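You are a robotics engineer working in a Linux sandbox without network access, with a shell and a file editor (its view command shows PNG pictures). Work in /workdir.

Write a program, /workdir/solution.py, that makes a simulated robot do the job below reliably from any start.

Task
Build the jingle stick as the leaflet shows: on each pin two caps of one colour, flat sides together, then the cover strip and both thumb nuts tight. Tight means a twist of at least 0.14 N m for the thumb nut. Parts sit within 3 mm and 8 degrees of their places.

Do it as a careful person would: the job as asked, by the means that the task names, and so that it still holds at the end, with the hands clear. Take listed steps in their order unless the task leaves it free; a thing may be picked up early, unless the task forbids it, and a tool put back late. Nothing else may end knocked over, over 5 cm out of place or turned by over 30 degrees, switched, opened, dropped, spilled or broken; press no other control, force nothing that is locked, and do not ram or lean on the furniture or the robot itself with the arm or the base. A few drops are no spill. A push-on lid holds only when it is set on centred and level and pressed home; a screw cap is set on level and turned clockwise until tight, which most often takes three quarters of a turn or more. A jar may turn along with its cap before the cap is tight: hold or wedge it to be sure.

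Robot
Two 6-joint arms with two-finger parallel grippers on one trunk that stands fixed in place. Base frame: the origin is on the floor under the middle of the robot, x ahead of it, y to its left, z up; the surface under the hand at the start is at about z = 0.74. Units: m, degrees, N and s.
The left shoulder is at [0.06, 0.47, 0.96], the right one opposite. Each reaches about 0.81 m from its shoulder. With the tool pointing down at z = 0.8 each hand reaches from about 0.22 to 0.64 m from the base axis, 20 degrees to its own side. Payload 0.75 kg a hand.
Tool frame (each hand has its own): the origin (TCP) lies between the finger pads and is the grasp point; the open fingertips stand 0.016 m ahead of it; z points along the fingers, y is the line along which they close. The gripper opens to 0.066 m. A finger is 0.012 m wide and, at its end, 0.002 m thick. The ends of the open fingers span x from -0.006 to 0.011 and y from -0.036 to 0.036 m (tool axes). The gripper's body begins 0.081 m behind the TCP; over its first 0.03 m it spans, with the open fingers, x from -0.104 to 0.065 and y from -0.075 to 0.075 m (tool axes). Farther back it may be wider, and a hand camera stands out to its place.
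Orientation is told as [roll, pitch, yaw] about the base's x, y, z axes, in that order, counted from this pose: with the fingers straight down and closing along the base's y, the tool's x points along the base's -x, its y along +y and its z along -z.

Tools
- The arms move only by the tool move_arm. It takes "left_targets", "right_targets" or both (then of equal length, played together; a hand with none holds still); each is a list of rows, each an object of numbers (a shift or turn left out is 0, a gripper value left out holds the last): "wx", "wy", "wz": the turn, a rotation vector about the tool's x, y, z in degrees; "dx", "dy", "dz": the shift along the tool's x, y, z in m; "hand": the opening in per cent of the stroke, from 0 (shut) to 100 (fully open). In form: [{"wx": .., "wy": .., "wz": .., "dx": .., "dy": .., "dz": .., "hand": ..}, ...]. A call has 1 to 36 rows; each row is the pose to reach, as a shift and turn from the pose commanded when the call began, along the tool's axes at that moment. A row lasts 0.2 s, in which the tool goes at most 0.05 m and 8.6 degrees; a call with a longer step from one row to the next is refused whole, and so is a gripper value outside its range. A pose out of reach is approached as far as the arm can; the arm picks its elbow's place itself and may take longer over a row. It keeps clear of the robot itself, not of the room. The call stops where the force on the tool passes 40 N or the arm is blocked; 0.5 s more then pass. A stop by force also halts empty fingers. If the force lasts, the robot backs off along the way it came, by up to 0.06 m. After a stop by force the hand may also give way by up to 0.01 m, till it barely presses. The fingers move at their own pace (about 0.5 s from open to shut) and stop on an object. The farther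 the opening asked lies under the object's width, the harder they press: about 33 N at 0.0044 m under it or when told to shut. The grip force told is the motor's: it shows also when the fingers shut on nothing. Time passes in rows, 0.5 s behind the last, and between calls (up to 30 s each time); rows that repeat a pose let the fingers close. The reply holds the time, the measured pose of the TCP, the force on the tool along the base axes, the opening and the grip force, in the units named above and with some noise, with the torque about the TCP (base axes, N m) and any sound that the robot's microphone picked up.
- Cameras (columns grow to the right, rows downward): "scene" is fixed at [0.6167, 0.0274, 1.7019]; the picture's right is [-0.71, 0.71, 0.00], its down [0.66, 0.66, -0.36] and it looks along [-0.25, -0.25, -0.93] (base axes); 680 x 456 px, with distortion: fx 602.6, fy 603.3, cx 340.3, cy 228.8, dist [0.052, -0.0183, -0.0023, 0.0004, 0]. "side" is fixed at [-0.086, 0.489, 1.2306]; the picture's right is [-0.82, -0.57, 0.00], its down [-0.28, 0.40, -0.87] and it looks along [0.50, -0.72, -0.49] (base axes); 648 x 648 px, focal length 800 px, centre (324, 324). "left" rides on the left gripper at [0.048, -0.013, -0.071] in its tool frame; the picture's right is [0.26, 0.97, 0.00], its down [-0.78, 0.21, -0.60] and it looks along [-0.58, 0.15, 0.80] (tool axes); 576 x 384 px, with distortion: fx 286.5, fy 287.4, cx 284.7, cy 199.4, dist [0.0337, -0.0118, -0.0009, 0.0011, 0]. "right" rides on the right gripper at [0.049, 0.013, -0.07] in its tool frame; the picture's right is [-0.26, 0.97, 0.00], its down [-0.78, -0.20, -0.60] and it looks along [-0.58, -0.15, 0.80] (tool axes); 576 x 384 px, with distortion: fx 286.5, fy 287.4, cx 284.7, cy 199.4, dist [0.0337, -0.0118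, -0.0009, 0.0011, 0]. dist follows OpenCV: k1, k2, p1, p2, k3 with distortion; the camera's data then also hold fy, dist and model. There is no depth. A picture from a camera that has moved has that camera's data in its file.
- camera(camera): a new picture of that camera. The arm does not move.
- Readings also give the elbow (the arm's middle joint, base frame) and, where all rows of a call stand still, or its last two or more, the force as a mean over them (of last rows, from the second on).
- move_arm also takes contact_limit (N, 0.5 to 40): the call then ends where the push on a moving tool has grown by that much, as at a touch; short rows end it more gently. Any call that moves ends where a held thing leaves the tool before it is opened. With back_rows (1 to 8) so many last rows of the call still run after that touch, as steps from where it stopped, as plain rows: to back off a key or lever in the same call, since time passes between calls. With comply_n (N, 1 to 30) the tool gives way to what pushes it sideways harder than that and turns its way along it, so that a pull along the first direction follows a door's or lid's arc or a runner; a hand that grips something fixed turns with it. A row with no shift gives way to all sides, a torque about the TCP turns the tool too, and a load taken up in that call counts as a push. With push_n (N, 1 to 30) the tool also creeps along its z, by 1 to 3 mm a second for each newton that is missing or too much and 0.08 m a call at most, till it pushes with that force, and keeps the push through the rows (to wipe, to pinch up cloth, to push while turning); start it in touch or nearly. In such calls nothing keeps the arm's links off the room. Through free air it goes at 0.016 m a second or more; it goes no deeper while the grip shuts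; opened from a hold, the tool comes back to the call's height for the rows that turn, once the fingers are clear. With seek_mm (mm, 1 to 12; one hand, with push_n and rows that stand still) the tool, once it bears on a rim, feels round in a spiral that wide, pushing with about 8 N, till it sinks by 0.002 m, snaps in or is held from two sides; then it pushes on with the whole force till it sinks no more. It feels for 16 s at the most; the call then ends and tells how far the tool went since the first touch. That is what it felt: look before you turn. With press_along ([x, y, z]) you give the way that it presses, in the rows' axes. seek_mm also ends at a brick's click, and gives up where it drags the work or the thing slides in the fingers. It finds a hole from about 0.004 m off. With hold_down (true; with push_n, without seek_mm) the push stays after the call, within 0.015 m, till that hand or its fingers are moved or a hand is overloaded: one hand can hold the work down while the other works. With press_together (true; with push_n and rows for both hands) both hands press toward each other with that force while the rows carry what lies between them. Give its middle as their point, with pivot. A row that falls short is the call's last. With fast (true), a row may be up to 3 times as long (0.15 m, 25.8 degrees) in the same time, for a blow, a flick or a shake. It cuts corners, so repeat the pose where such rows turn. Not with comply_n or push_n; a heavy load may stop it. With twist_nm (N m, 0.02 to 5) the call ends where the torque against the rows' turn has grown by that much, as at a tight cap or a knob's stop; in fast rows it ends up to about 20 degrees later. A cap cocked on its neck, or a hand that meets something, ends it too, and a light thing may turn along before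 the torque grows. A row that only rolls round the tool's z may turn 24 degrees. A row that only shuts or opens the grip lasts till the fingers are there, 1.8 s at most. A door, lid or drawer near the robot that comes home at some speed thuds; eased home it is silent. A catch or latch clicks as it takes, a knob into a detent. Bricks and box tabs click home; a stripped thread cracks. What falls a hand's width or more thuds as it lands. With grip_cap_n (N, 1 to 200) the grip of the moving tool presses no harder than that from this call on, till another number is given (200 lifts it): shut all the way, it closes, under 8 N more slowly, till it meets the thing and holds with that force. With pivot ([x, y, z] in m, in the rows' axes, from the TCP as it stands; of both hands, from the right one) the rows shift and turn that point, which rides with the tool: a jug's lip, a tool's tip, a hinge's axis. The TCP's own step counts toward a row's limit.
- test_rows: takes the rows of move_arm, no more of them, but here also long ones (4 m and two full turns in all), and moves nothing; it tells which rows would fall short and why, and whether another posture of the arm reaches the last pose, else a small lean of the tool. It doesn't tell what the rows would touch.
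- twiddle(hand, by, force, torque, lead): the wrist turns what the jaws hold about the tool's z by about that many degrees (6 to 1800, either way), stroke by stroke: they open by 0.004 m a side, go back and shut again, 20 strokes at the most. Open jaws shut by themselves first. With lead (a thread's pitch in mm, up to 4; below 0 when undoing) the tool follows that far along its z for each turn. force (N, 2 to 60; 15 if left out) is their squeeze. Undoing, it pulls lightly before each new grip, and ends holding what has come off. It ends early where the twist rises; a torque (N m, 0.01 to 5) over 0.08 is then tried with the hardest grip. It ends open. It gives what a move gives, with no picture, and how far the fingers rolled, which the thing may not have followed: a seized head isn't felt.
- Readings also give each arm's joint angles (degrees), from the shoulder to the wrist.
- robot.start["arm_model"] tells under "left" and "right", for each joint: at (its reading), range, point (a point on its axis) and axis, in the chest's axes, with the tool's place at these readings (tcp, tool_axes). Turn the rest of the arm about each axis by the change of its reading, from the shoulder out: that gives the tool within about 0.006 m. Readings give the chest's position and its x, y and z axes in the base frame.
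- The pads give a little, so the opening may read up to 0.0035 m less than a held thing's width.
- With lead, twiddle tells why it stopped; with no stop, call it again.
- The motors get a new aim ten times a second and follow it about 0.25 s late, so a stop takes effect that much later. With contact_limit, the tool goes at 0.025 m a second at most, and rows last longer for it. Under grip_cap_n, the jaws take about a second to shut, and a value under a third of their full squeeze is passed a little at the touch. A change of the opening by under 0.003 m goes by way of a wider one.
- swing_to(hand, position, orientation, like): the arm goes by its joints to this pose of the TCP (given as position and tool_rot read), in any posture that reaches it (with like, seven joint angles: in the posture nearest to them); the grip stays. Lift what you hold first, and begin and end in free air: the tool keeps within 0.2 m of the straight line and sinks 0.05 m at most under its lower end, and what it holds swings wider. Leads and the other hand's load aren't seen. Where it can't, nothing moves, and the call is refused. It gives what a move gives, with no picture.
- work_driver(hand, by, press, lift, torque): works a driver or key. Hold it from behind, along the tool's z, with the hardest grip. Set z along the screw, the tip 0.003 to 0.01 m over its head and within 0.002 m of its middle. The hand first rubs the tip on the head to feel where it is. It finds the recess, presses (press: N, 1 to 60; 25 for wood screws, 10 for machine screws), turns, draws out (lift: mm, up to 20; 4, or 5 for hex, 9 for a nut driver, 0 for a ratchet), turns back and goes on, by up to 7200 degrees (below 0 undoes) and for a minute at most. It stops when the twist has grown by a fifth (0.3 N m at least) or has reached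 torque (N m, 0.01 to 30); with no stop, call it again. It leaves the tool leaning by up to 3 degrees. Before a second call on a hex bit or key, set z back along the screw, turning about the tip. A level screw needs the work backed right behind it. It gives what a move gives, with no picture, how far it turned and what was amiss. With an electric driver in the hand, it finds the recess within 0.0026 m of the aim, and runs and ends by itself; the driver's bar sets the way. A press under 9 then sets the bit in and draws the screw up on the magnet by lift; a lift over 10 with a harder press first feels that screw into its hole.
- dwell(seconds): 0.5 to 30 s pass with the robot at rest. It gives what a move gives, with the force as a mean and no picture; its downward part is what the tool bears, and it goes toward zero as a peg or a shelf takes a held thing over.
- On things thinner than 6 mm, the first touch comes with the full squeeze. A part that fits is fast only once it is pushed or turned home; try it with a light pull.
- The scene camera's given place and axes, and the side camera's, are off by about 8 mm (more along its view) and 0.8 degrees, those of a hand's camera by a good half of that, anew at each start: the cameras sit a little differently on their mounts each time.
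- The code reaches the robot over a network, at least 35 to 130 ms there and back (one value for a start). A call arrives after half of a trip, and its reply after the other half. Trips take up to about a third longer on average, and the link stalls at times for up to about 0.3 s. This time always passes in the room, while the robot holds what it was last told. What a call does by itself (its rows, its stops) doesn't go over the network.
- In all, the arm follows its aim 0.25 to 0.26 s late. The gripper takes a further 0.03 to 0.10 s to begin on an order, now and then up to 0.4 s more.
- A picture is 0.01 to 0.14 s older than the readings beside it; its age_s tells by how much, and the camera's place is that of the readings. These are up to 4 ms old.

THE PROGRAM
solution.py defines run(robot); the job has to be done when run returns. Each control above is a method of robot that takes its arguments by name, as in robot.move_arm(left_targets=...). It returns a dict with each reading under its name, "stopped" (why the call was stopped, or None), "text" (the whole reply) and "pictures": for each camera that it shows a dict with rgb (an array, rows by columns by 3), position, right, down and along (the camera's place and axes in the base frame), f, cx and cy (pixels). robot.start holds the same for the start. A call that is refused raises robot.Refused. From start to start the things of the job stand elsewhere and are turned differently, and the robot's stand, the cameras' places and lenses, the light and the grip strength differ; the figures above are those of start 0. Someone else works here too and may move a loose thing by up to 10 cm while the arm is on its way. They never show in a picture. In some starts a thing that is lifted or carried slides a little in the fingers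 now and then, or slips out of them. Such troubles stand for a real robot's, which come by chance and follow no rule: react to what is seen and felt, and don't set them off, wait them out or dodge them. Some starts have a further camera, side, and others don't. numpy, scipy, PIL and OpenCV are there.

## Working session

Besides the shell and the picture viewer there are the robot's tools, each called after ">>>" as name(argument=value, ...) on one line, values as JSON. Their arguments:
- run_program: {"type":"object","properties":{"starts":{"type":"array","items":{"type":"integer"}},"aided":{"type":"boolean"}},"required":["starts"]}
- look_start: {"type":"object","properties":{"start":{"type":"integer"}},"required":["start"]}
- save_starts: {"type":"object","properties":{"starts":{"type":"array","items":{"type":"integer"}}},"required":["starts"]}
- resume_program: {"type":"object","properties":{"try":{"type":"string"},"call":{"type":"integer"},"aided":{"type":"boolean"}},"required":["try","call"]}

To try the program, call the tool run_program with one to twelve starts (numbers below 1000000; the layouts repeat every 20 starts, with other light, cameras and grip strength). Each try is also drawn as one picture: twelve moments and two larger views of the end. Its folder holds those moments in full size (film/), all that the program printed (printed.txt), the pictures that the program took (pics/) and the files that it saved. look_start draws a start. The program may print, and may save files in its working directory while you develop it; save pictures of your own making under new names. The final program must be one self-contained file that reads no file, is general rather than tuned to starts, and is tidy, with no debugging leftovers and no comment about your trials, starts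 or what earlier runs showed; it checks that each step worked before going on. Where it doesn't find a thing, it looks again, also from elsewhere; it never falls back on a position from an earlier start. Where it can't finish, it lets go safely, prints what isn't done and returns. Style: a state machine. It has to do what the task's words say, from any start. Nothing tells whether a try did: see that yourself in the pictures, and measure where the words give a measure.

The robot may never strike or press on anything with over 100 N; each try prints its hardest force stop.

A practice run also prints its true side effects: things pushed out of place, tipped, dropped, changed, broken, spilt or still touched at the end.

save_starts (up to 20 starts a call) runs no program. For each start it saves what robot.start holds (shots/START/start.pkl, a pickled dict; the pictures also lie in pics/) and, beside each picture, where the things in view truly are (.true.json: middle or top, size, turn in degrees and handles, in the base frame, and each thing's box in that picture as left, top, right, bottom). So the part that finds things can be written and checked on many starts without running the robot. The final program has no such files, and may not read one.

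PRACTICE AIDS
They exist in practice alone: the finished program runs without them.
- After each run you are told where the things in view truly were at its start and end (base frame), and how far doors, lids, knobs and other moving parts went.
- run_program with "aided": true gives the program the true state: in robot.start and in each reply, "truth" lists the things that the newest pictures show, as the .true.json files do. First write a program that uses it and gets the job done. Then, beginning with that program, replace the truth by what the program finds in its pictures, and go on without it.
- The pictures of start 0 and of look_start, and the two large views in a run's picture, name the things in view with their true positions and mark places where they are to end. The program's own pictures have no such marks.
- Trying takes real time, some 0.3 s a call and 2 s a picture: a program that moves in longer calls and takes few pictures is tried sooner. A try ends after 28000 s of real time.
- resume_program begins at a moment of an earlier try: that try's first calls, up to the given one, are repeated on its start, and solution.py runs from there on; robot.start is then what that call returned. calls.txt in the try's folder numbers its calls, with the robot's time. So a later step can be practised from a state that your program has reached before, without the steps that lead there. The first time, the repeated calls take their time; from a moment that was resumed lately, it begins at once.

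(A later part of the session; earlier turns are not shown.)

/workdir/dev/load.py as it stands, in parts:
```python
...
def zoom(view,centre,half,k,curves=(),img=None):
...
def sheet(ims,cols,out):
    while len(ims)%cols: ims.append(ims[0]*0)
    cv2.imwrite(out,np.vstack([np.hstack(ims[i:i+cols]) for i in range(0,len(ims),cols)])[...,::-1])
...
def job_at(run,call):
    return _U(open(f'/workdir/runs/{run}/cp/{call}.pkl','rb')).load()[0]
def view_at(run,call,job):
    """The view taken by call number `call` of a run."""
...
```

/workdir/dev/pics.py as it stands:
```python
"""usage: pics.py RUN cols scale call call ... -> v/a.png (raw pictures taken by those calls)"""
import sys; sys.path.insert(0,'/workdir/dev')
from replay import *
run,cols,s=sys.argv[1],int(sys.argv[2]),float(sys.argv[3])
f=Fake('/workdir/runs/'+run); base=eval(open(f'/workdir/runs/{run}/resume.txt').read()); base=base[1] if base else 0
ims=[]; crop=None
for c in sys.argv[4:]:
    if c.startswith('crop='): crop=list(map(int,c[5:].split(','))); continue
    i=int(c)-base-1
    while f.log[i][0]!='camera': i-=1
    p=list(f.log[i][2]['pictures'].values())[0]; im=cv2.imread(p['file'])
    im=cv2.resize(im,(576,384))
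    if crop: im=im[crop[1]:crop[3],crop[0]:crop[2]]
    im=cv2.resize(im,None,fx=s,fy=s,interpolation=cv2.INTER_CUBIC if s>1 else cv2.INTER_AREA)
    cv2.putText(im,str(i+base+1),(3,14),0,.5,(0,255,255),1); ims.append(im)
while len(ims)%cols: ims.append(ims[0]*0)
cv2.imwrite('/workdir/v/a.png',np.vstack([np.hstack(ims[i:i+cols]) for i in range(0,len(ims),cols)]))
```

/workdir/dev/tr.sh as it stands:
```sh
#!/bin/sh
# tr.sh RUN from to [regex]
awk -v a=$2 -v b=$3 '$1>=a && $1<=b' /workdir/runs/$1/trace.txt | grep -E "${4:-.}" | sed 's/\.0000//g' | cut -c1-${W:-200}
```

>>> resume_program(try="025_start0", call=446, aided=true)

```text
start 0: the program ran to its end; ended at 764 s after 1 calls; force stops 0; side effects: none; picture: runs/026_start0/film.png
truly, at the start (base frame, m): jingle paddle middle [0.423, -0.179, 0.772], turned 97.0 degrees; blue jingle cap middle [0.349, 0.04, 0.76], turned 90.0 degrees; blue jingle cap middle [0.426, -0.475, 0.76], turned 90.0 degrees; yellow jingle cap middle [0.424, 0.11, 0.76], turned 90.0 degrees; yellow jingle cap middle [0.351, -0.35, 0.76], turned 90.0 degrees; green jingle cap middle [0.351, -0.415, 0.76], turned 90.0 degrees; green jingle cap middle [0.349, 0.11, 0.76], turned 90.0 degrees; red jingle cap middle [0.351, -0.48, 0.76], turned 90.0 degrees; red jingle cap middle [0.424, 0.04, 0.76], turned 90.0 degrees; cover strip middle [0.345, -0.145, 0.76], turned -90.0 degrees; thumb nut middle [0.301, 0.194, 0.75], turned 177.0 degrees; thumb nut middle [0.279, -0.475, 0.754], turned 6.0 degrees; jingle stick project board middle [0.39, -0.175, 0.751], turned -90.0 degrees
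truly, at the end (base frame, m): jingle paddle middle [0.275, -0.082, 0.772], turned 89.0 degrees; blue jingle cap middle [0.274, -0.204, 0.766], turned 121.0 degrees; blue jingle cap middle [0.273, -0.204, 0.772], turned 152.0 degrees; yellow jingle cap middle [0.274, -0.159, 0.766], turned 0.0 degrees; yellow jingle cap middle [0.274, -0.16, 0.772], turned 119.0 degrees; green jingle cap middle [0.275, -0.116, 0.766], turned 135.0 degrees; green jingle cap middle [0.275, -0.116, 0.772], turned 46.0 degrees; red jingle cap middle [0.275, -0.072, 0.766], turned 173.0 degrees; red jingle cap middle [0.276, -0.072, 0.772], turned 75.0 degrees; cover strip middle [0.275, -0.138, 0.783], turned -91.0 degrees; thumb nut middle [0.276, -0.031, 0.792], turned -124.0 degrees; thumb nut middle [0.273, -0.247, 0.796], turned 46.0 degrees; jingle stick project board middle [0.39, -0.175, 0.751], turned -90.0 degrees
{'name': 'thumb nut', 'centre': [0.276, -0.031, 0.792], 'size': [0.021, 0.02, 0.01], 'yaw': -124.0, 'tilt': 180, 'foot_top_z': [0.787, 0.796]}
{'name': 'thumb nut', 'centre': [0.273, -0.247, 0.796], 'size': [0.021, 0.02, 0.01], 'yaw': 46.0, 'tilt': 0, 'foot_top_z': [0.792, 0.801]}
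```

```bash
cd /workdir; dev/tr.sh 025_start8 0 700 "grip|SETBACK|thread|seated|found|twists|home" | cut -c1-130
```

```text
55 found paddle [0.5112 -0.0225 0.7485] [0.00 0.00 1] -87.2 0.7955
55 found blue cap [0.3599 0.1399 0.7604] [-0.00 0.00 1] -0 1
55 found blue cap [0.4359 -0.3754 0.7598] [-0.00 0.00 -1] -180 1
55 found yellow cap [0.4347 0.2100 0.7605] [-0.00 0.00 1] -0 1
55 found yellow cap [0.3605 -0.2498 0.7608] [-0.00 0.00 -1] 180 0.96
55 found green cap [0.3607 -0.3148 0.7610] [-0.00 0.00 1] 0 1
55 found green cap [0.3593 0.2102 0.7596] [-0.00 0.00 -1] 180 0.99
55 found red cap [0.3608 -0.3805 0.7602] [-0.00 -0.00 1] -0 1
55 found red cap [0.4344 0.1402 0.7606] [0.00 -0.00 -1] -180 1
55 found strip [0.3546 -0.0450 0.7565] [-0.00 -0.00 1] -89.9 0.93
55 found nut [0.3184 0.2915 0.7499] [-0.0021 0.5935 0.8048] -5.94 0.95
55 found nut [0.5104 -0.0010 0.7620] [0.4101 0.2876 0.8655] 41.5 0.5714
56 grip right 92.8 16 3.19 [0.4380 -0.0340 0.7490]
77 found paddle [0.4388 -0.0361 0.7492] [-0.00 0.00 1] -83.1 0.98
78 grip left -45 8 1.09 None
94 thread True [-2.06 -1.25 -5.44] [-1.50 3.40 -0.70]
101 seated [-0.3743 -0.4073 0.7856] 0
102 grip right -15.0 22 2.24 None
124 thread True [0.62 -0.54 -4.80] [-4.90 -6.10 -0.50]
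131 seated [0.10 0.43 0.02] 0
132 grip left -15.0 22 1.96 None
151 thread True [-1.79 -0.30 -7.24] [-2 1.10 -0.50]
158 seated [-1.50 -0.19 1.10] 0
159 grip right 30.0 8 0.7009 None
174 thread True [1.48 -1.44 -6.10] [-3.80 -4.50 0.50]
181 seated [-0.21 0.39 1.13] 0
181 grip right 15.0 0 0.0069 None
199 thread True [0.90 -1.75 -6.59] [-1.90 -2.10 -0.70]
206 seated [0.06 0.46 1.13] 0
206 grip right 15.0 16 1.44 None
220 thread True [2.02 -1.60 -6.06] [-2.20 -3.80 0.50]
227 seated [0.4914 0.4598 0.8315] 0
228 grip left -75 28 2.99 None
244 thread True [-2.08 -1.84 -8.82] [-2.80 4.80 1.10]
249 seated [0.47 2.07 -1.17] 0
249 grip left -15.0 34 3.95 None
268 thread False [0.45 0.65 -2.94] [-1 2.20 3.70]
279 thread False [1.51 0.75 -2.73] [0.20 -0.60 1.30]
289 thread False [-0.69 0.41 -2.74] [-0.90 0.40 1.50]
298 thread False [-1.63 -1.25 -2.18] [-4.10 6.60 1]
308 thread False [1.63 0.21 -2.56] [2.10 -1.20 1.90]
316 thread True [-1.01 -0.01 -6.22] [-3.60 4.40 -0.20]
321 seated [-0.55 0.12 -0.28] 0
322 grip right 90.1 0 1.64 None
341 thread True [0.54 -0.82 -4.92] [-3.70 -4.90 0.60]
348 seated [-0.25 0.08 -2.18] 0
349 grip left -89.8 8 2.46 None
351 grip left -30.0 0 0.1147 None
353 grip left 23.1 16 3.15 None
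355 grip left -89.9 8 2.51 None
357 grip left -30.0 0 0.1180 None
359 grip left -90.3 8 2.50 None
370 SETBACK the nut can't be brought to its place as it is held
382 found nut [0.2988 0.1847 0.7519] [-0.00 0.00 1] -0 1
382 grip left -60.0 0 0.0495 None
404 thread True [0.13 0.21 -2.23] [-2.20 2.50 0.40]
411 seated [0.20 0.03 -1.45] 0
412 grip right 35.0 22 7.84 [0.3580 -0.0340 0.7538]
414 SETBACK the nut is not where it was
437 found nut [0.3150 -0.1647 0.7539] [-0.00 0.00 1] -0 1
438 grip right 45 0 0.0032 None
453 thread True [-0.22 0.08 -2.26] [1.20 1.60 -1.70]
460 seated [-1.80 0.04 -0.82] 0
554 twists [0 0.25 0.27] 0.0192
563 nut home [-107.5 0.62 42.9] 20.3
655 twists [0 0.10 0.06 0 -0.03 -0.03 0.21 0.26 0.29] 0.0192
664 nut home [106.8 -0.10 43.4] 0
```

```bash
cd /workdir; dev/tr.sh 025_start2 54 700 "grip|SETBACK|thread|seated|found|twists|home" | cut -c1-130
```

```text
75 found paddle [0.2942 -0.0728 0.7497] [0.00 0.00 1] 89.4 0.97
75 grip right 60.0 16 1.58 None
94 thread True [-1.13 0.94 -6.46] [1.20 1.10 -0.70]
101 seated [-0.43 0.19 -0.37] 0
101 grip right 0 0 0.0017 None
118 thread True [-1.36 -0.15 -4.81] [-0.60 -0.90 -0.90]
125 seated [-0.7982 -0.2487 0.8703] 0
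126 grip left -45 22 2.08 None
143 thread True [2.07 2.00 -6.24] [-1 2.10 -0.40]
150 seated [0.19 -1.23 0.44] 0
151 grip right 15.0 0 0.0021 None
169 thread True [-2.25 0.53 -6.08] [-2.70 -3.70 0.20]
176 seated [-0.00 0.30 0.32] 9.02
176 SETBACK the lower green cap does not sit right
176 grip right 98.6 0 0.4469 None
185 SETBACK the fingers did not close on the green cap
189 found green cap [0.2907 -0.0535 0.7649] [-0.00 -0.00 1] -0 0.98
189 grip right 0 0 0.0018 None
208 thread True [-0.65 0.48 -4.72] [0.10 1 0.10]
215 seated [0.03 -0.06 1.22] 0
215 grip right 15.0 0 0.0055 None
229 thread True [-1.13 0.80 -4.94] [0 0.40 0]
236 seated [-0.45 -0.65 0.53] 0
237 grip left -45 8 1.01 None
253 thread True [2.12 -0.34 -4.99] [-2.90 5.50 0]
260 seated [-0.13 -0.87 -0.07] 0
260 grip left -45 8 1.04 None
277 thread True [1.31 -0.74 -6.16] [1.60 -2.50 -0.90]
284 seated [-1.01 -1.30 0.77] 0
285 grip right 89.3 0 0.2967 None
304 thread True [-1.14 1.12 -6.60] [0 0.40 -0.40]
311 seated [1.27 -0.70 -1.74] 0
311 grip right -34.5 0 1.48 None
313 SETBACK the nut is not where it was
315 grip right 45 34 3.10 None
330 thread True [-0.61 -0.38 -2.38] [2.50 1.10 -0.80]
337 seated [0.56 -0.60 -0.40] 0
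361 found nut [0.2917 -0.4336 0.7517] [0.00 0.00 1] 0 1
361 grip right 15.0 0 0.6954 None
388 thread False [-0.36 -0.27 0.60] [-1.50 -3.30 2.80]
395 seated [4.90 1.96 0.18] 38.6
395 SETBACK the thumb nut at the handle does not sit right
396 grip left -52.7 8 2.04 None
398 grip left -75 0 0.0145 None
400 grip left -57.8 16 1.43 None
424 thread False [0.26 -0.28 0.45] [-1.80 2.30 4]
431 seated [5.66 -3.19 -0.47] 38.0
431 SETBACK the thumb nut at the handle does not sit right
431 grip left -116.9 28 2.09 None
448 thread True [0.19 -0.05 -2.57] [0.20 0.90 -1.40]
455 seated [1.24 -0.38 -2.06] 0
524 twists [0 0.17 0.15 0.16 0.25 0.26] 0.0192
533 nut home [-107.9 -0.29 41.2] 0
615 twists [0 -0.08 0.08 0.07 0.16 0.14 0.23 0.24] 0.0190
624 nut home [108.3 -0.16 41.2] 0
```

```bash
cd /workdir; cat src/35_fit.py; sed -n 1,60p src/20_view.py; cat dev/t5.py
```

```text
# ----------------------------------------------------------------------------------------------------------------------
# Measuring a part: its outline is laid onto the edges in the pictures
# ----------------------------------------------------------------------------------------------------------------------

class Outline:
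    """Points of a part's edges, in its own axes, with the picture whose values fall off across them."""

    def __init__(self, points, along, inside, score, rough=0.0, least=0.35):
        self.points, self.along, self.inside = points, along, inside
        self.score, self.least, self.hidden = score, least, np.zeros(len(points), bool)
        self.rough = np.broadcast_to(rough, len(points))

    def behind(self, hulls, pose, view):
        """Leaves out the points that fall on other things, which are given by points on their rims."""
        uv = view.pixels(pose.at(self.points))
        for hull in hulls:
            corners = cv2.convexHull(view.pixels(hull).astype(np.float32))[:, 0]
            sides, spans = np.roll(corners, -1, 0) - corners, uv[:, None] - corners
            self.hidden |= (sides[:, 0] * spans[..., 1] > sides[:, 1] * spans[..., 0]).all(1)
        return self

    def riding(self, offset, play):
        """The outline as one of the thing that its part rides on."""
        self.points, self.inside, self.along = offset.at(self.points), offset.at(self.inside), self.along @ offset.R.T
        self.rough = self.rough + play
        return self


def circle(radius, centre, count):
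    """Points of a level circle and its directions there."""
    angles = np.arange(count) * 2 * np.pi / count
    out = np.column_stack([np.cos(angles), np.sin(angles), np.zeros(count)])
    return centre + radius * out, np.cross(UP, out)


def disc_edge(radius, centre, count, score, least=0.35):
    points, along = circle(radius, centre, count)
    return Outline(points, along, np.tile(centre, (count, 1)), score, least=least)


def round_edge(pose, view, rings, count, score):
    """The silhouette of a round part made of rings (radius, height, roughness)."""
    circles = [circle(radius, UP * z, count) for radius, z, _ in rings]
    points, along = (np.concatenate(part) for part in zip(*circles))
    keep = cv2.convexHull(view.pixels(pose.at(points)).astype(np.float32), returnPoints=False)[:, 0]
    rough = np.repeat([ring[2] for ring in rings], count)
    return Outline(points[keep], along[keep], points[keep] * [0, 0, 1], score, rough[keep])


def slab_edge(pose, view, sides, height, score, pitch=0.004):
    """The silhouette of a slab along sides ((x, y), (x, y)) that run anticlockwise round it."""
    points, along = [], []
    for a, b in np.array(sides):
        count = int(length(b - a) / pitch) + 2
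        points.append(np.linspace(a, b, count))
        along.append(np.tile(unit(b - a), (count, 1)))
    points, along = (np.pad(np.concatenate(part), ((0, 0), (0, 1))) for part in (points, along))
    outward = np.cross(along, UP)
    eye = pose.local(view.pose.p)
    facing = ((eye - points) * outward).sum(1) > 0
    points[:, 2] = np.where(facing == (eye[2] > 0), 0.0, height)
    return Outline(points, along, points - 0.003 * outward, score)


def mirrored(*sides):
    """Sides on the -y flank of a slab, and their twins on the other flank."""
    return list(sides) + [((b[0], -b[1]), (a[0], -a[1])) for a, b in sides]


def cap_outlines(pose, view, colour):
    """A cap's z axis points out of its flat side."""
    rings = [(0.0152, -CAP_HEIGHT / 2, 0.6 * MM), (0.0133, 0.0018, 0.2 * MM)]
    return [round_edge(pose, view, rings, 63, view.score(colour)),
            disc_edge(CAP_HOLE, UP * 0.0028, 20, -strength(view, colour), 0.15)]


def nut_outlines(pose, view):
    """The knurled side mirrors what is round it, so the far rim shows less well than the near one."""
    eye = unit(pose.local(view.pose.p))
    rings = [(NUT_RADIUS, s * NUT_HEIGHT / 2, (0.15 if s * eye[2] > -0.45 else 0.6) * MM) for s in (1, -1)]
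    hole = disc_edge(NUT_HOLE, UP * np.sign(eye[2]) * NUT_HEIGHT / 2, 16, None, 0.2)
    hole.hidden |= abs(eye[2]) < 0.45
    return [round_edge(pose, view, rings, 40, view.score("brass")), hole]


def strip_outlines(pose, view):
    (x, y), top = STRIP_HALF, STRIP_HEIGHT * (pose.local(view.pose.p)[2] > 0)
    sides = mirrored(((0.003 - x, -y), (x - 0.003, -y))) + [((s * x, -s * 0.008), (s * x, s * 0.008)) for s in (1, -1)]
    holes = [(at, STUD_HOLE) for at in STUD_X] + [(at, PIN_HOLE) for at in PIN_X.values()]
    dark_wood = view.score("wood") - view.score("mat") - 1.6 * view.level
    return [slab_edge(pose, view, sides, STRIP_HEIGHT, dark_wood, 0.006),
            *(disc_edge(radius, np.array([at, 0, top]), 12, None, 0.2) for at, radius in holes)]


def paddle_outlines(pose, view):
    """The paddle's x axis runs from the middle of the pins to the handle."""
    head = mirrored(((-0.114, -HEAD_HALF), (0.118, -HEAD_HALF))) + [((HEAD_END, 0.011), (HEAD_END, -0.011))]
    handle = mirrored(((0.14, -0.0123), (0.222, -0.0145)), ((0.2335, -0.0125), (0.2385, -0.0065)))
    rings = (0.009, PADDLE_TOP), (0.009, POST_TOP), (0.003, STUD_TOP)
    posts = [pose.at(np.concatenate([circle(radius, [x, 0, z], 12)[0] for radius, z in rings])) for x in STUD_X]
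    found = [slab_edge(pose, view, head, PADDLE_TOP, (view.score("wood") - view.score("mat")) / 1.5),
             slab_edge(pose, view, handle, PADDLE_TOP, view.score("red")),
             *(disc_edge(DOT_RADIUS, np.array([x, 0, PADDLE_TOP]), 20, view.score(colour)) for colour, x in PIN_X.items())]
    return [outline.behind(posts, pose, view) for outline in found]


class Fit:
    """A part's pose as fitted to pictures, with how well each of its outlines was met."""

    def __init__(self, outlines, guess, views, spread, search=0.004, frames=None):
        """spread: how far guess may be off, in its shifts and turns. frames: per view, the frame that guess is in."""
        self.pose = guess
        frames = frames or [Pose(np.zeros(3))] * len(views)
        blurs = len(outlines(frames[0] @ guess, views[0]))
        x, spread = np.zeros(6 + blurs), np.r_[spread, np.full(blurs, 0.45)]
        for reach in [search] + [r for r in (0.008, 0.004, 0.002, 0.0012, 0.001) if r < search or r == 0.001]:
            edges = [self.edges(outlines, frame, view, reach) for frame, view in zip(frames, views)]

            def misses(x):
                pose = guess.nudged(x[:6])
                return [((view.pixels((frame @ pose).at(e["points"])) - e["edge"]) * e["normal"]).sum(1)
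                        + x[6:][e["part"]] for frame, view, e in zip(frames, views, edges)]

            def residuals(x):
                return np.concatenate([(m / e["noise"])[e["found"]] for m, e in zip(misses(x), edges)])

            x, covariance = solve(residuals, x, spread, 3)
            self.pose = guess.nudged(x[:6])
        self.error = np.sqrt(np.diag(covariance))[:6]
        self.cost = float(np.sum((x / np.maximum(spread, 1e-9)) ** 2))
        self.met, self.shown = [], []
        for miss, e in zip(misses(x), edges):
            ratio = np.where(e["found"], np.abs(miss) / e["noise"], 3.0)
            self.cost += float(np.where(e["shown"], np.minimum(ratio, 3.0) ** 2, 2.0).sum())
            self.met.append(np.bincount(e["part"], (ratio < 2.5) & e["shown"]))
            self.shown.append(np.bincount(e["part"], e["shown"]))
            e["miss"] = miss
        self.sightings = edges

    def edges(self, outlines, frame, view, reach):
        pose = frame @ self.pose
        parts = []
        for index, outline in enumerate(outlines(pose, view)):
            points = pose.at(outline.points)
            scale = view.lens.f[0] / np.maximum(view.pose.local(points)[:, 2], 0.05)
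            uv, normal = view.normals(points, outline.along @ pose.R.T, pose.at(outline.inside))
            shown = view.sees(points) & ~outline.hidden
            pixels = float(np.clip(reach * np.median(scale[shown] if shown.any() else scale), 1.5, 30))
            offset, found = view.edges(uv, normal, outline.score, pixels, outline.least)
            noise = np.hypot(np.hypot(0.4, outline.rough * scale), (reach > 0.001) * pixels / 6)
            parts.append(dict(points=outline.points, edge=uv + normal * offset[:, None], normal=normal, noise=noise,
                              found=found & shown, shown=shown, part=np.full(len(uv), index)))
        return {key: np.concatenate([part[key] for part in parts]) for key in parts[0]}

    def support(self, part=None):
        """The share of an outline's visible points (or of all) that lie on an edge, in the view where it is least."""
        pick = slice(None) if part is None else slice(part, part + 1)
        return min(met[pick].sum() / max(shown[pick].sum(), 20) for met, shown in zip(self.met, self.shown))

    def weakest(self):
        """The support of the worst outline that shows well."""
        met, shown = np.sum(self.met, 0), np.sum(self.shown, 0)
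        return float(np.min(met[shown >= 12] / shown[shown >= 12], initial=1.0))


# ----------------------------------------------------------------------------------------------------------------------
# The things of the job (sizes in m; heights of parts from their own underside)
# ----------------------------------------------------------------------------------------------------------------------

TABLE_Z = 0.74
MAT_Z = TABLE_Z + 0.009
BOARD_HALF = np.array([0.15, 0.36])
PEDESTAL = 0.008
PLATFORM_X, PLATFORM_TOP = 0.185, 0.83

COLOURS = ("blue", "yellow", "green", "red")
PIN_X = dict(zip(COLOURS, (-0.066, -0.022, 0.022, 0.066)))
STUD_X = (-0.108, 0.108)
PADDLE_TOP, POST_TOP, PIN_TOP, STUD_TOP = 0.013, 0.0305, 0.035, 0.045
HEAD_HALF, HEAD_END, NECK, HANDLE_END = 0.0206, -0.126, 0.129, 0.240
DOT_RADIUS = 0.0077

CAP_HEIGHT, CAP_RIM, CAP_FLAT, CAP_HOLE = 0.006, 0.016, 0.013, 0.003
STRIP_HALF, STRIP_HEIGHT, STUD_HOLE, PIN_HOLE = np.array([0.1238, 0.0109]), 0.0065, 0.0029, 0.0022
NUT_RADIUS, NUT_HEIGHT, NUT_HOLE = 0.010, 0.0095, 0.0028
NUT_HOME, NUT_TRAVEL, PITCH = 0.0428, 0.004, 0.0007

TIP_Z = 0.016
STROKE = 0.066


# ----------------------------------------------------------------------------------------------------------------------
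# Pictures
# ----------------------------------------------------------------------------------------------------------------------

def ramp(value, low, high):
    return np.clip((value - low) / (high - low), 0, 1)


# How much a pixel looks like a material, from its log colour ratios u (red to green) and v (blue to green) beside the mat's.
MATERIALS = {
    "red": lambda u, v: ramp(u + 1.2 * np.minimum(v, 0), 0.15, 0.5),
    "green": lambda u, v: ramp(-u, 0.05, 0.35) * ramp(-v + 0.1 * u, 0.0, 0.12),
    "blue": lambda u, v: ramp(v, 0.08, 0.3) * ramp(-u, -0.1, 0.05),
    "yellow": lambda u, v: ramp(-v - 1.1 * u, 0.1, 0.45) * ramp(u, -0.1, 0.0),
    "brass": lambda u, v: ramp(-v - 1.1 * u, 0.08, 0.3) * ramp(u, -0.1, 0.0),
    "wood": lambda u, v: ramp(u - v, 0.2, 0.42) * ramp(-v - 1.1 * u, 0.3, 0.15) * ramp(u + v, 0.45, 0.3),
    "mat": lambda u, v: ramp(np.hypot(u, v), 0.11, 0.05),
}


def mat_colour(rgb):
    """The colour cast of the grey mat: the commonest near-neutral colour of middling brightness."""
    logs = np.log(cv2.GaussianBlur(rgb.astype(np.float32), (0, 0), 2.0)[::3, ::3].reshape(-1, 3) + 8)
    u, v, level = logs[:, 0] - logs[:, 1], logs[:, 2] - logs[:, 1], logs.mean(1)
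    neutral = (np.abs(u + 0.04) < 0.2) & (np.abs(v + 0.06) < 0.25) & (level > np.log(60))
    if neutral.sum() < 50:
        return np.ones(3)
    counts, us, vs = np.histogram2d(u[neutral], v[neutral], 50, [[-0.3, 0.2], [-0.35, 0.25]])
    counts = ndimage.gaussian_filter(counts, 1.2)
    peaks = (counts == ndimage.maximum_filter(counts, 7)) & (counts > 0.12 * counts.max())
    i, j = np.argwhere(peaks)[0]
    near = neutral & (np.abs(u - us[i]) < 0.035) & (np.abs(v - vs[j]) < 0.045)
    return np.exp([np.median(u[near]), 0.0, np.median(v[near])])

"""re-measure paddle (and part) offline: t5.py RUN call [call..]"""
import sys,os; sys.path.insert(0,'/workdir/dev')
from load import *
run=sys.argv[1]; calls=list(map(int,sys.argv[2:]))
cps=sorted(int(x[:-4]) for x in os.listdir(f'/workdir/runs/{run}/cp')); job=job_at(run,max(c for c in cps if c<calls[0])); b=job.bench
G['note']=lambda *a:print(*a)
views=[view_at(run,c,job) for c in calls]
if job.held:
    for v in views: v.hide(job.part.hull(v.tool@job.held,0.002))
else: b.put(job.part,Pose(b.seat_pose(job.seat).p,job.part.pose.R))
import time; t=time.time()
F=b.fit_long(b.paddle,b.paddle.pose,views,0.006); print(time.time()-t,F.pose.p*1e3,(F.pose.p-b.paddle.pose.p)*1e3,F.met,F.shown,F.error*1e3,F.support(),F.weakest())
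fits=[F]
if not job.held:
    b.note_fit(b.paddle,F); P=b.fit_round(job.part,b.seat_pose(job.seat).p,views); fits.append(P)
    print(b.seat_pose(job.seat).local(P.pose.p)*1e3,P.pose.R[:,2],P.met,P.shown,b.believable(job.part,P))
save(overlay(views[-1],fits))
```

```bash
cd /workdir; dev/tr.sh 025_start2 376 456 "measure|thread|in hand|down" | cut -c1-170; python3 dev/pics.py 025_start2 2 1 380 389 413 425; cp v/a.png v/b.png; python3 dev/pics.py 025_start0 2 1 401 408; python3 - <<'E'
import cv2,numpy as np
cv2.imwrite('/workdir/v/a.png',np.vstack([cv2.imread('/workdir/v/b.png'),cv2.imread('/workdir/v/a.png')]))
E
```

```text
377 in hand [1.65 0.05 13.0] slid [0.12 0.06 -0.11] [0.67 0.25 0.00] [29 14] [31 16] 0.0198 30.7
377 measure paddle [0.2949 -0.0685 0.7491] moved [-0.34 3.34 -0.29] 0.0869 lean 0.0129 [11 5 0 0 0 0 20 0] [13 5 0 0 0 0 20 0] [0.80 5.50]
379 in hand [1.75 0.03 12.9] slid [0.10 -0.01 -0.14] [0.04 0.09 0.00] [29 13] [31 16] 0.0198 31.1
388 thread False [-0.36 -0.27 0.60] [-1.50 -3.30 2.80]
389 in hand [1.75 0.06 12.8] slid [-0.01 0.03 -0.03] [0.20 -0.24 0.00] [29 14] [31 16] 0.0198 31
390 down miss [0.54 0.32 2.67] [1.50 3.20 5.20]
395 measure paddle [0.2958 -0.0711 0.7500] moved [0.94 -2.59 0.90] 0.1901 lean 0.1351 [11 50 0 0 0 0 15 0] [11 50 0 0 0 0 15 0] [0.10 0.34]
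395 measure nut [0.2775 0.0403 0.7970] moved [-2.65 4.56 0.18] 0 lean 38.6 [42 16] [42 16] [0.05 0.08]
398 measure nut [0.2817 0.0379 0.7870] moved [4.13 -2.43 -9.94] 0 lean 1.41 [42 8] [42 16] [1.28 1.17]
400 measure nut [0.2776 0.0401 0.7946] moved [-4.02 2.25 7.54] 0 lean 29.4 [42 16] [42 16] [0.54 1.27]
402 measure nut [0.2773 0.0417 0.7978] moved [-0.32 1.54 3.22] 0 lean 37.4 [40 16] [40 16] [1.09 1.33]
404 measure nut [0.2773 0.0413 0.7967] moved [0.01 -0.34 -1.11] 0 lean 32.8 [42 15] [42 16] [0.22 0.21]
414 in hand [1.30 -0.07 12.9] slid [-0.61 -0.07 -0.46] [-0.86 -2.99 -0.07] [27 16] [31 16] 0.0198 30.8
416 in hand [1.29 -0.12 12.4] slid [-0.01 -0.05 -0.50] [-0.12 -2.24 -0.01] [26 9] [30 16] 0.0198 31.1
416 measure paddle [0.2958 -0.0685 0.7492] moved [0.01 2.61 -0.78] -0.1085 lean 0.0333 [28 17 0 0 0 0 9 0] [30 17 0 0 0 0 12 0] [0.21 1.11]
424 thread False [0.26 -0.28 0.45] [-1.80 2.30 4]
425 in hand [1.45 -0.17 12.0] slid [0.16 -0.05 -0.33] [0.00 -0.59 0.00] [21 13] [30 16] 0.0198 30.4
426 down miss [0.56 -0.13 3.17] [0.10 -1.30 7.80]
431 measure paddle [0.2961 -0.0721 0.7484] moved [0.29 -3.54 -0.83] -0.0925 lean 0.0445 [65 15 0 0 0 0 58 18] [74 17 0 0 0 0 65 19] [0.08 0.44]
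431 measure nut [0.2832 0.0409 0.7947] moved [2.35 6.05 -0.47] 0 lean 38.0 [41 15] [42 16] [0.09 0.07]
433 measure nut [0.2834 0.0412 0.7977] moved [0.22 0.25 3.00] 0 lean 38.2 [42 16] [42 16] [0.68 1.79]
435 measure nut [0.2832 0.0404 0.7965] moved [-0.26 -0.75 -1.20] 0 lean 39.7 [41 12] [42 16] [0.09 0.24]
441 in hand [2.47 0.26 11.8] slid [-0.94 0.26 -0.07] [0.08 -2.88 0.00] [29 11] [33 16] 0.0199 31.2
443 in hand [2.25 0.41 11.7] slid [-0.22 0.15 -0.12] [-0.12 -1.61 -0.01] [25 15] [34 16] 0.0199 30.5
443 measure paddle [0.2961 -0.0718 0.7492] moved [-0.0300 0.2948 0.8686] 0.0497 lean 0.0562 [34 12 0 0 0 0 31 0] [37 12 0 0 0 0 43 0] [0.22 1.10]
448 thread True [0.19 -0.05 -2.57] [0.20 0.90 -1.40]
449 in hand [2.40 0.13 11.6] slid [0.15 -0.28 -0.10] [-0.37 1.42 -0.02] [25 14] [33 16] 0.0199 30.7
450 down miss [-0.3270 0.0774 0.7765] [-2.40 5.50 -0.30]
455 measure paddle [0.2967 -0.0721 0.7483] moved [0.61 -0.32 -0.94] 0.0799 lean 0.1081 [35 30 0 0 0 0 27 0] [40 31 0 0 0 0 29 0] [0.07 0.42]
455 measure nut [0.2814 0.0361 0.7930] moved [0.20 1.28 -2.06] 0 lean 1.66 [40 14] [42 16] [0.08 0.07]
```

View /workdir/v/a.png

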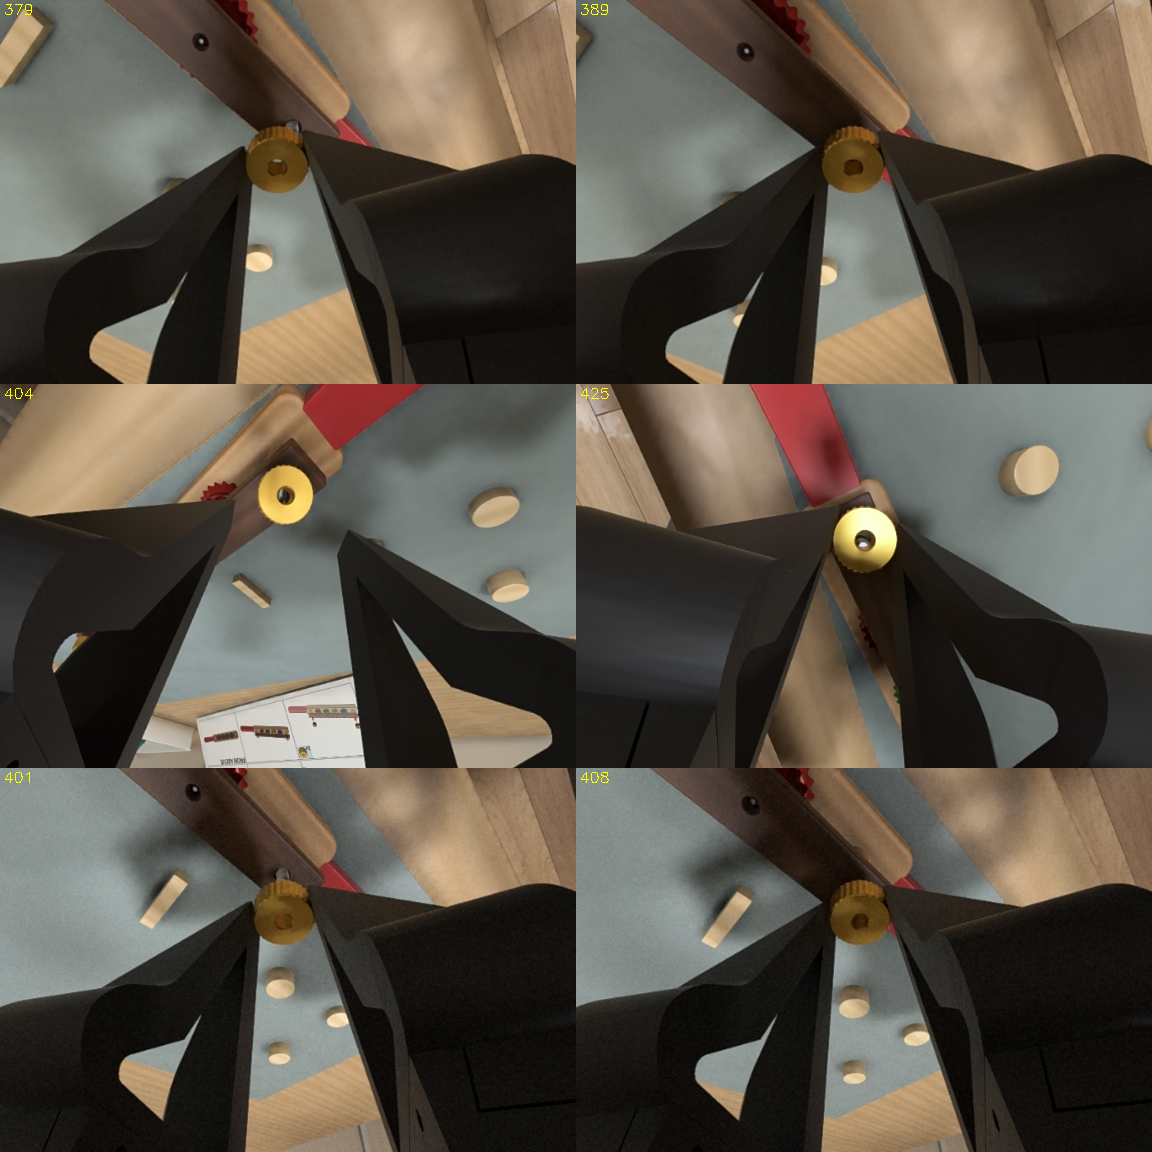

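```bash
cd /workdir; for r in runs/02[0-5]*; do awk -v r=$(basename $r) '/== place nut/{p=1} /== (choose|recover)/{p=0} p&&/thread|down miss|seated|SETBACK|measure paddle/{print r, $0}' $r/trace.txt | sed 's/measure paddle .*\] \[/err [/' | cut -c1-90; done | grep -v "^$" | awk '{k=$1; $1=""; if ($3=="err" && last!="err") printf "\n%s", k; printf " |%s", $0; last=$3}' | cut -c1-260 | grep -E "thread"
cat > /tmp/a.py <<'E'
import sys; sys.path.insert(0,'/workdir/dev')
from load import *
ims=[]
for run,cp,c in [('025_start2',75,57),('025_start2',75,71),('025_start2',75,73),('025_start6',71,70),('025_start6',71,71),('025_start8',77,76),('025_start8',77,77),('025_start2',75,75)]:
    job=job_at(run,cp); P=job.bench.paddle.pose
    try: v=view_at(run,c,job)
    except AssertionError: continue
    if c<cp-5: continue
    cur=[P.at([[NECK,y,PADDLE_TOP] for y in np.linspace(-.02,.02,11)]),P.at([[x,s*HEAD_HALF,PADDLE_TOP] for x in np.arange(.11,.13,.004) for s in(1,-1)])]
    ims.append(zoom(v,P.at([NECK,0,PADDLE_TOP]),.03,400,cur))
sheet(ims,3,'/workdir/v/a.png')
E
python3 /tmp/a.py
```

```text
022_start1 | 384 err [0.27 0.33] | 396 thread True [0.81 -0.95 -2.44] [-0.60 -0.40 -0.40] | 398 down miss [-0.45 -0.84 1.01] [-1.60 -3.40 -0.70]
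022_start13 | 389 err [0.26 0.21] | 394 thread False [0.66 0.79 -1.24] [-0.20 -1.10 2.50] | 396 down miss [0.30 -0.12 1.25] [-1.80 1.90 3.30]
022_start3 | 468 err [0.24 0.21] | 474 thread True [-0.78 0.03 -1.96] [1.60 -1.60 -1.50] | 476 down miss [0.04 1.21 0.20] [-2.10 1.30 -0.20]
022_start3 | 542 err [0.20 0.90] | 547 thread True [0.55 -1.25 -2.08] [-4.20 -5.40 -0.90] | 549 down miss [-0.51 0.74 0.17] [-2.80 -3.30 1.30]
025_start0 | 305 err [0.23 0.21] | 310 thread True [-0.23 -0.13 -2.97] [0.10 -0.20 -1.60] | 312 down miss [0.51 -0.31 -0.35] [0.70 1.30 -1.70]
025_start0 | 401 err [0.51 5.60] | 407 thread False [0.82 0.13 -0.72] [-1.20 -2.70 4.30] | 409 down miss [0.60 2.40 1.77] [-0.20 1 2.70]
025_start0 | 433 err [0.56 5.51] | 439 thread False [0.41 1.17 -1.70] [-0.60 -0.50 1] | 441 down miss [-0.27 1.86 0.26] [0.20 -1.60 1.90]
025_start2 | 326 err [0.21 0.82] | 330 thread True [-0.61 -0.38 -2.38] [2.50 1.10 -0.80] | 332 down miss [1.60 0.20 1.13] [2.90 1.70 -1.60]
025_start2 | 377 err [0.80 5.50] | 388 thread False [-0.36 -0.27 0.60] [-1.50 -3.30 2.80] | 390 down miss [0.54 0.32 2.67] [1.50 3.20 5.20]
025_start2 | 416 err [0.21 1.11] | 424 thread False [0.26 -0.28 0.45] [-1.80 2.30 4] | 426 down miss [0.56 -0.13 3.17] [0.10 -1.30 7.80]
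025_start2 | 443 err [0.22 1.10] | 448 thread True [0.19 -0.05 -2.57] [0.20 0.90 -1.40] | 450 down miss [-0.3270 0.0774 0.7765] [-2.40 5.50 -0.30]
025_start8 | 397 err [0.29 0.20] | 404 thread True [0.13 0.21 -2.23] [-2.20 2.50 0.40] | 406 down miss [-0.03 -0.31 0.26] [0.40 -0.40 0.70]
025_start8 | 449 err [0.20 0.67] | 453 thread True [-0.22 0.08 -2.26] [1.20 1.60 -1.70] | 455 down miss [-0.01 0.29 0.15] [-0.80 -0.80 -0.80]
```

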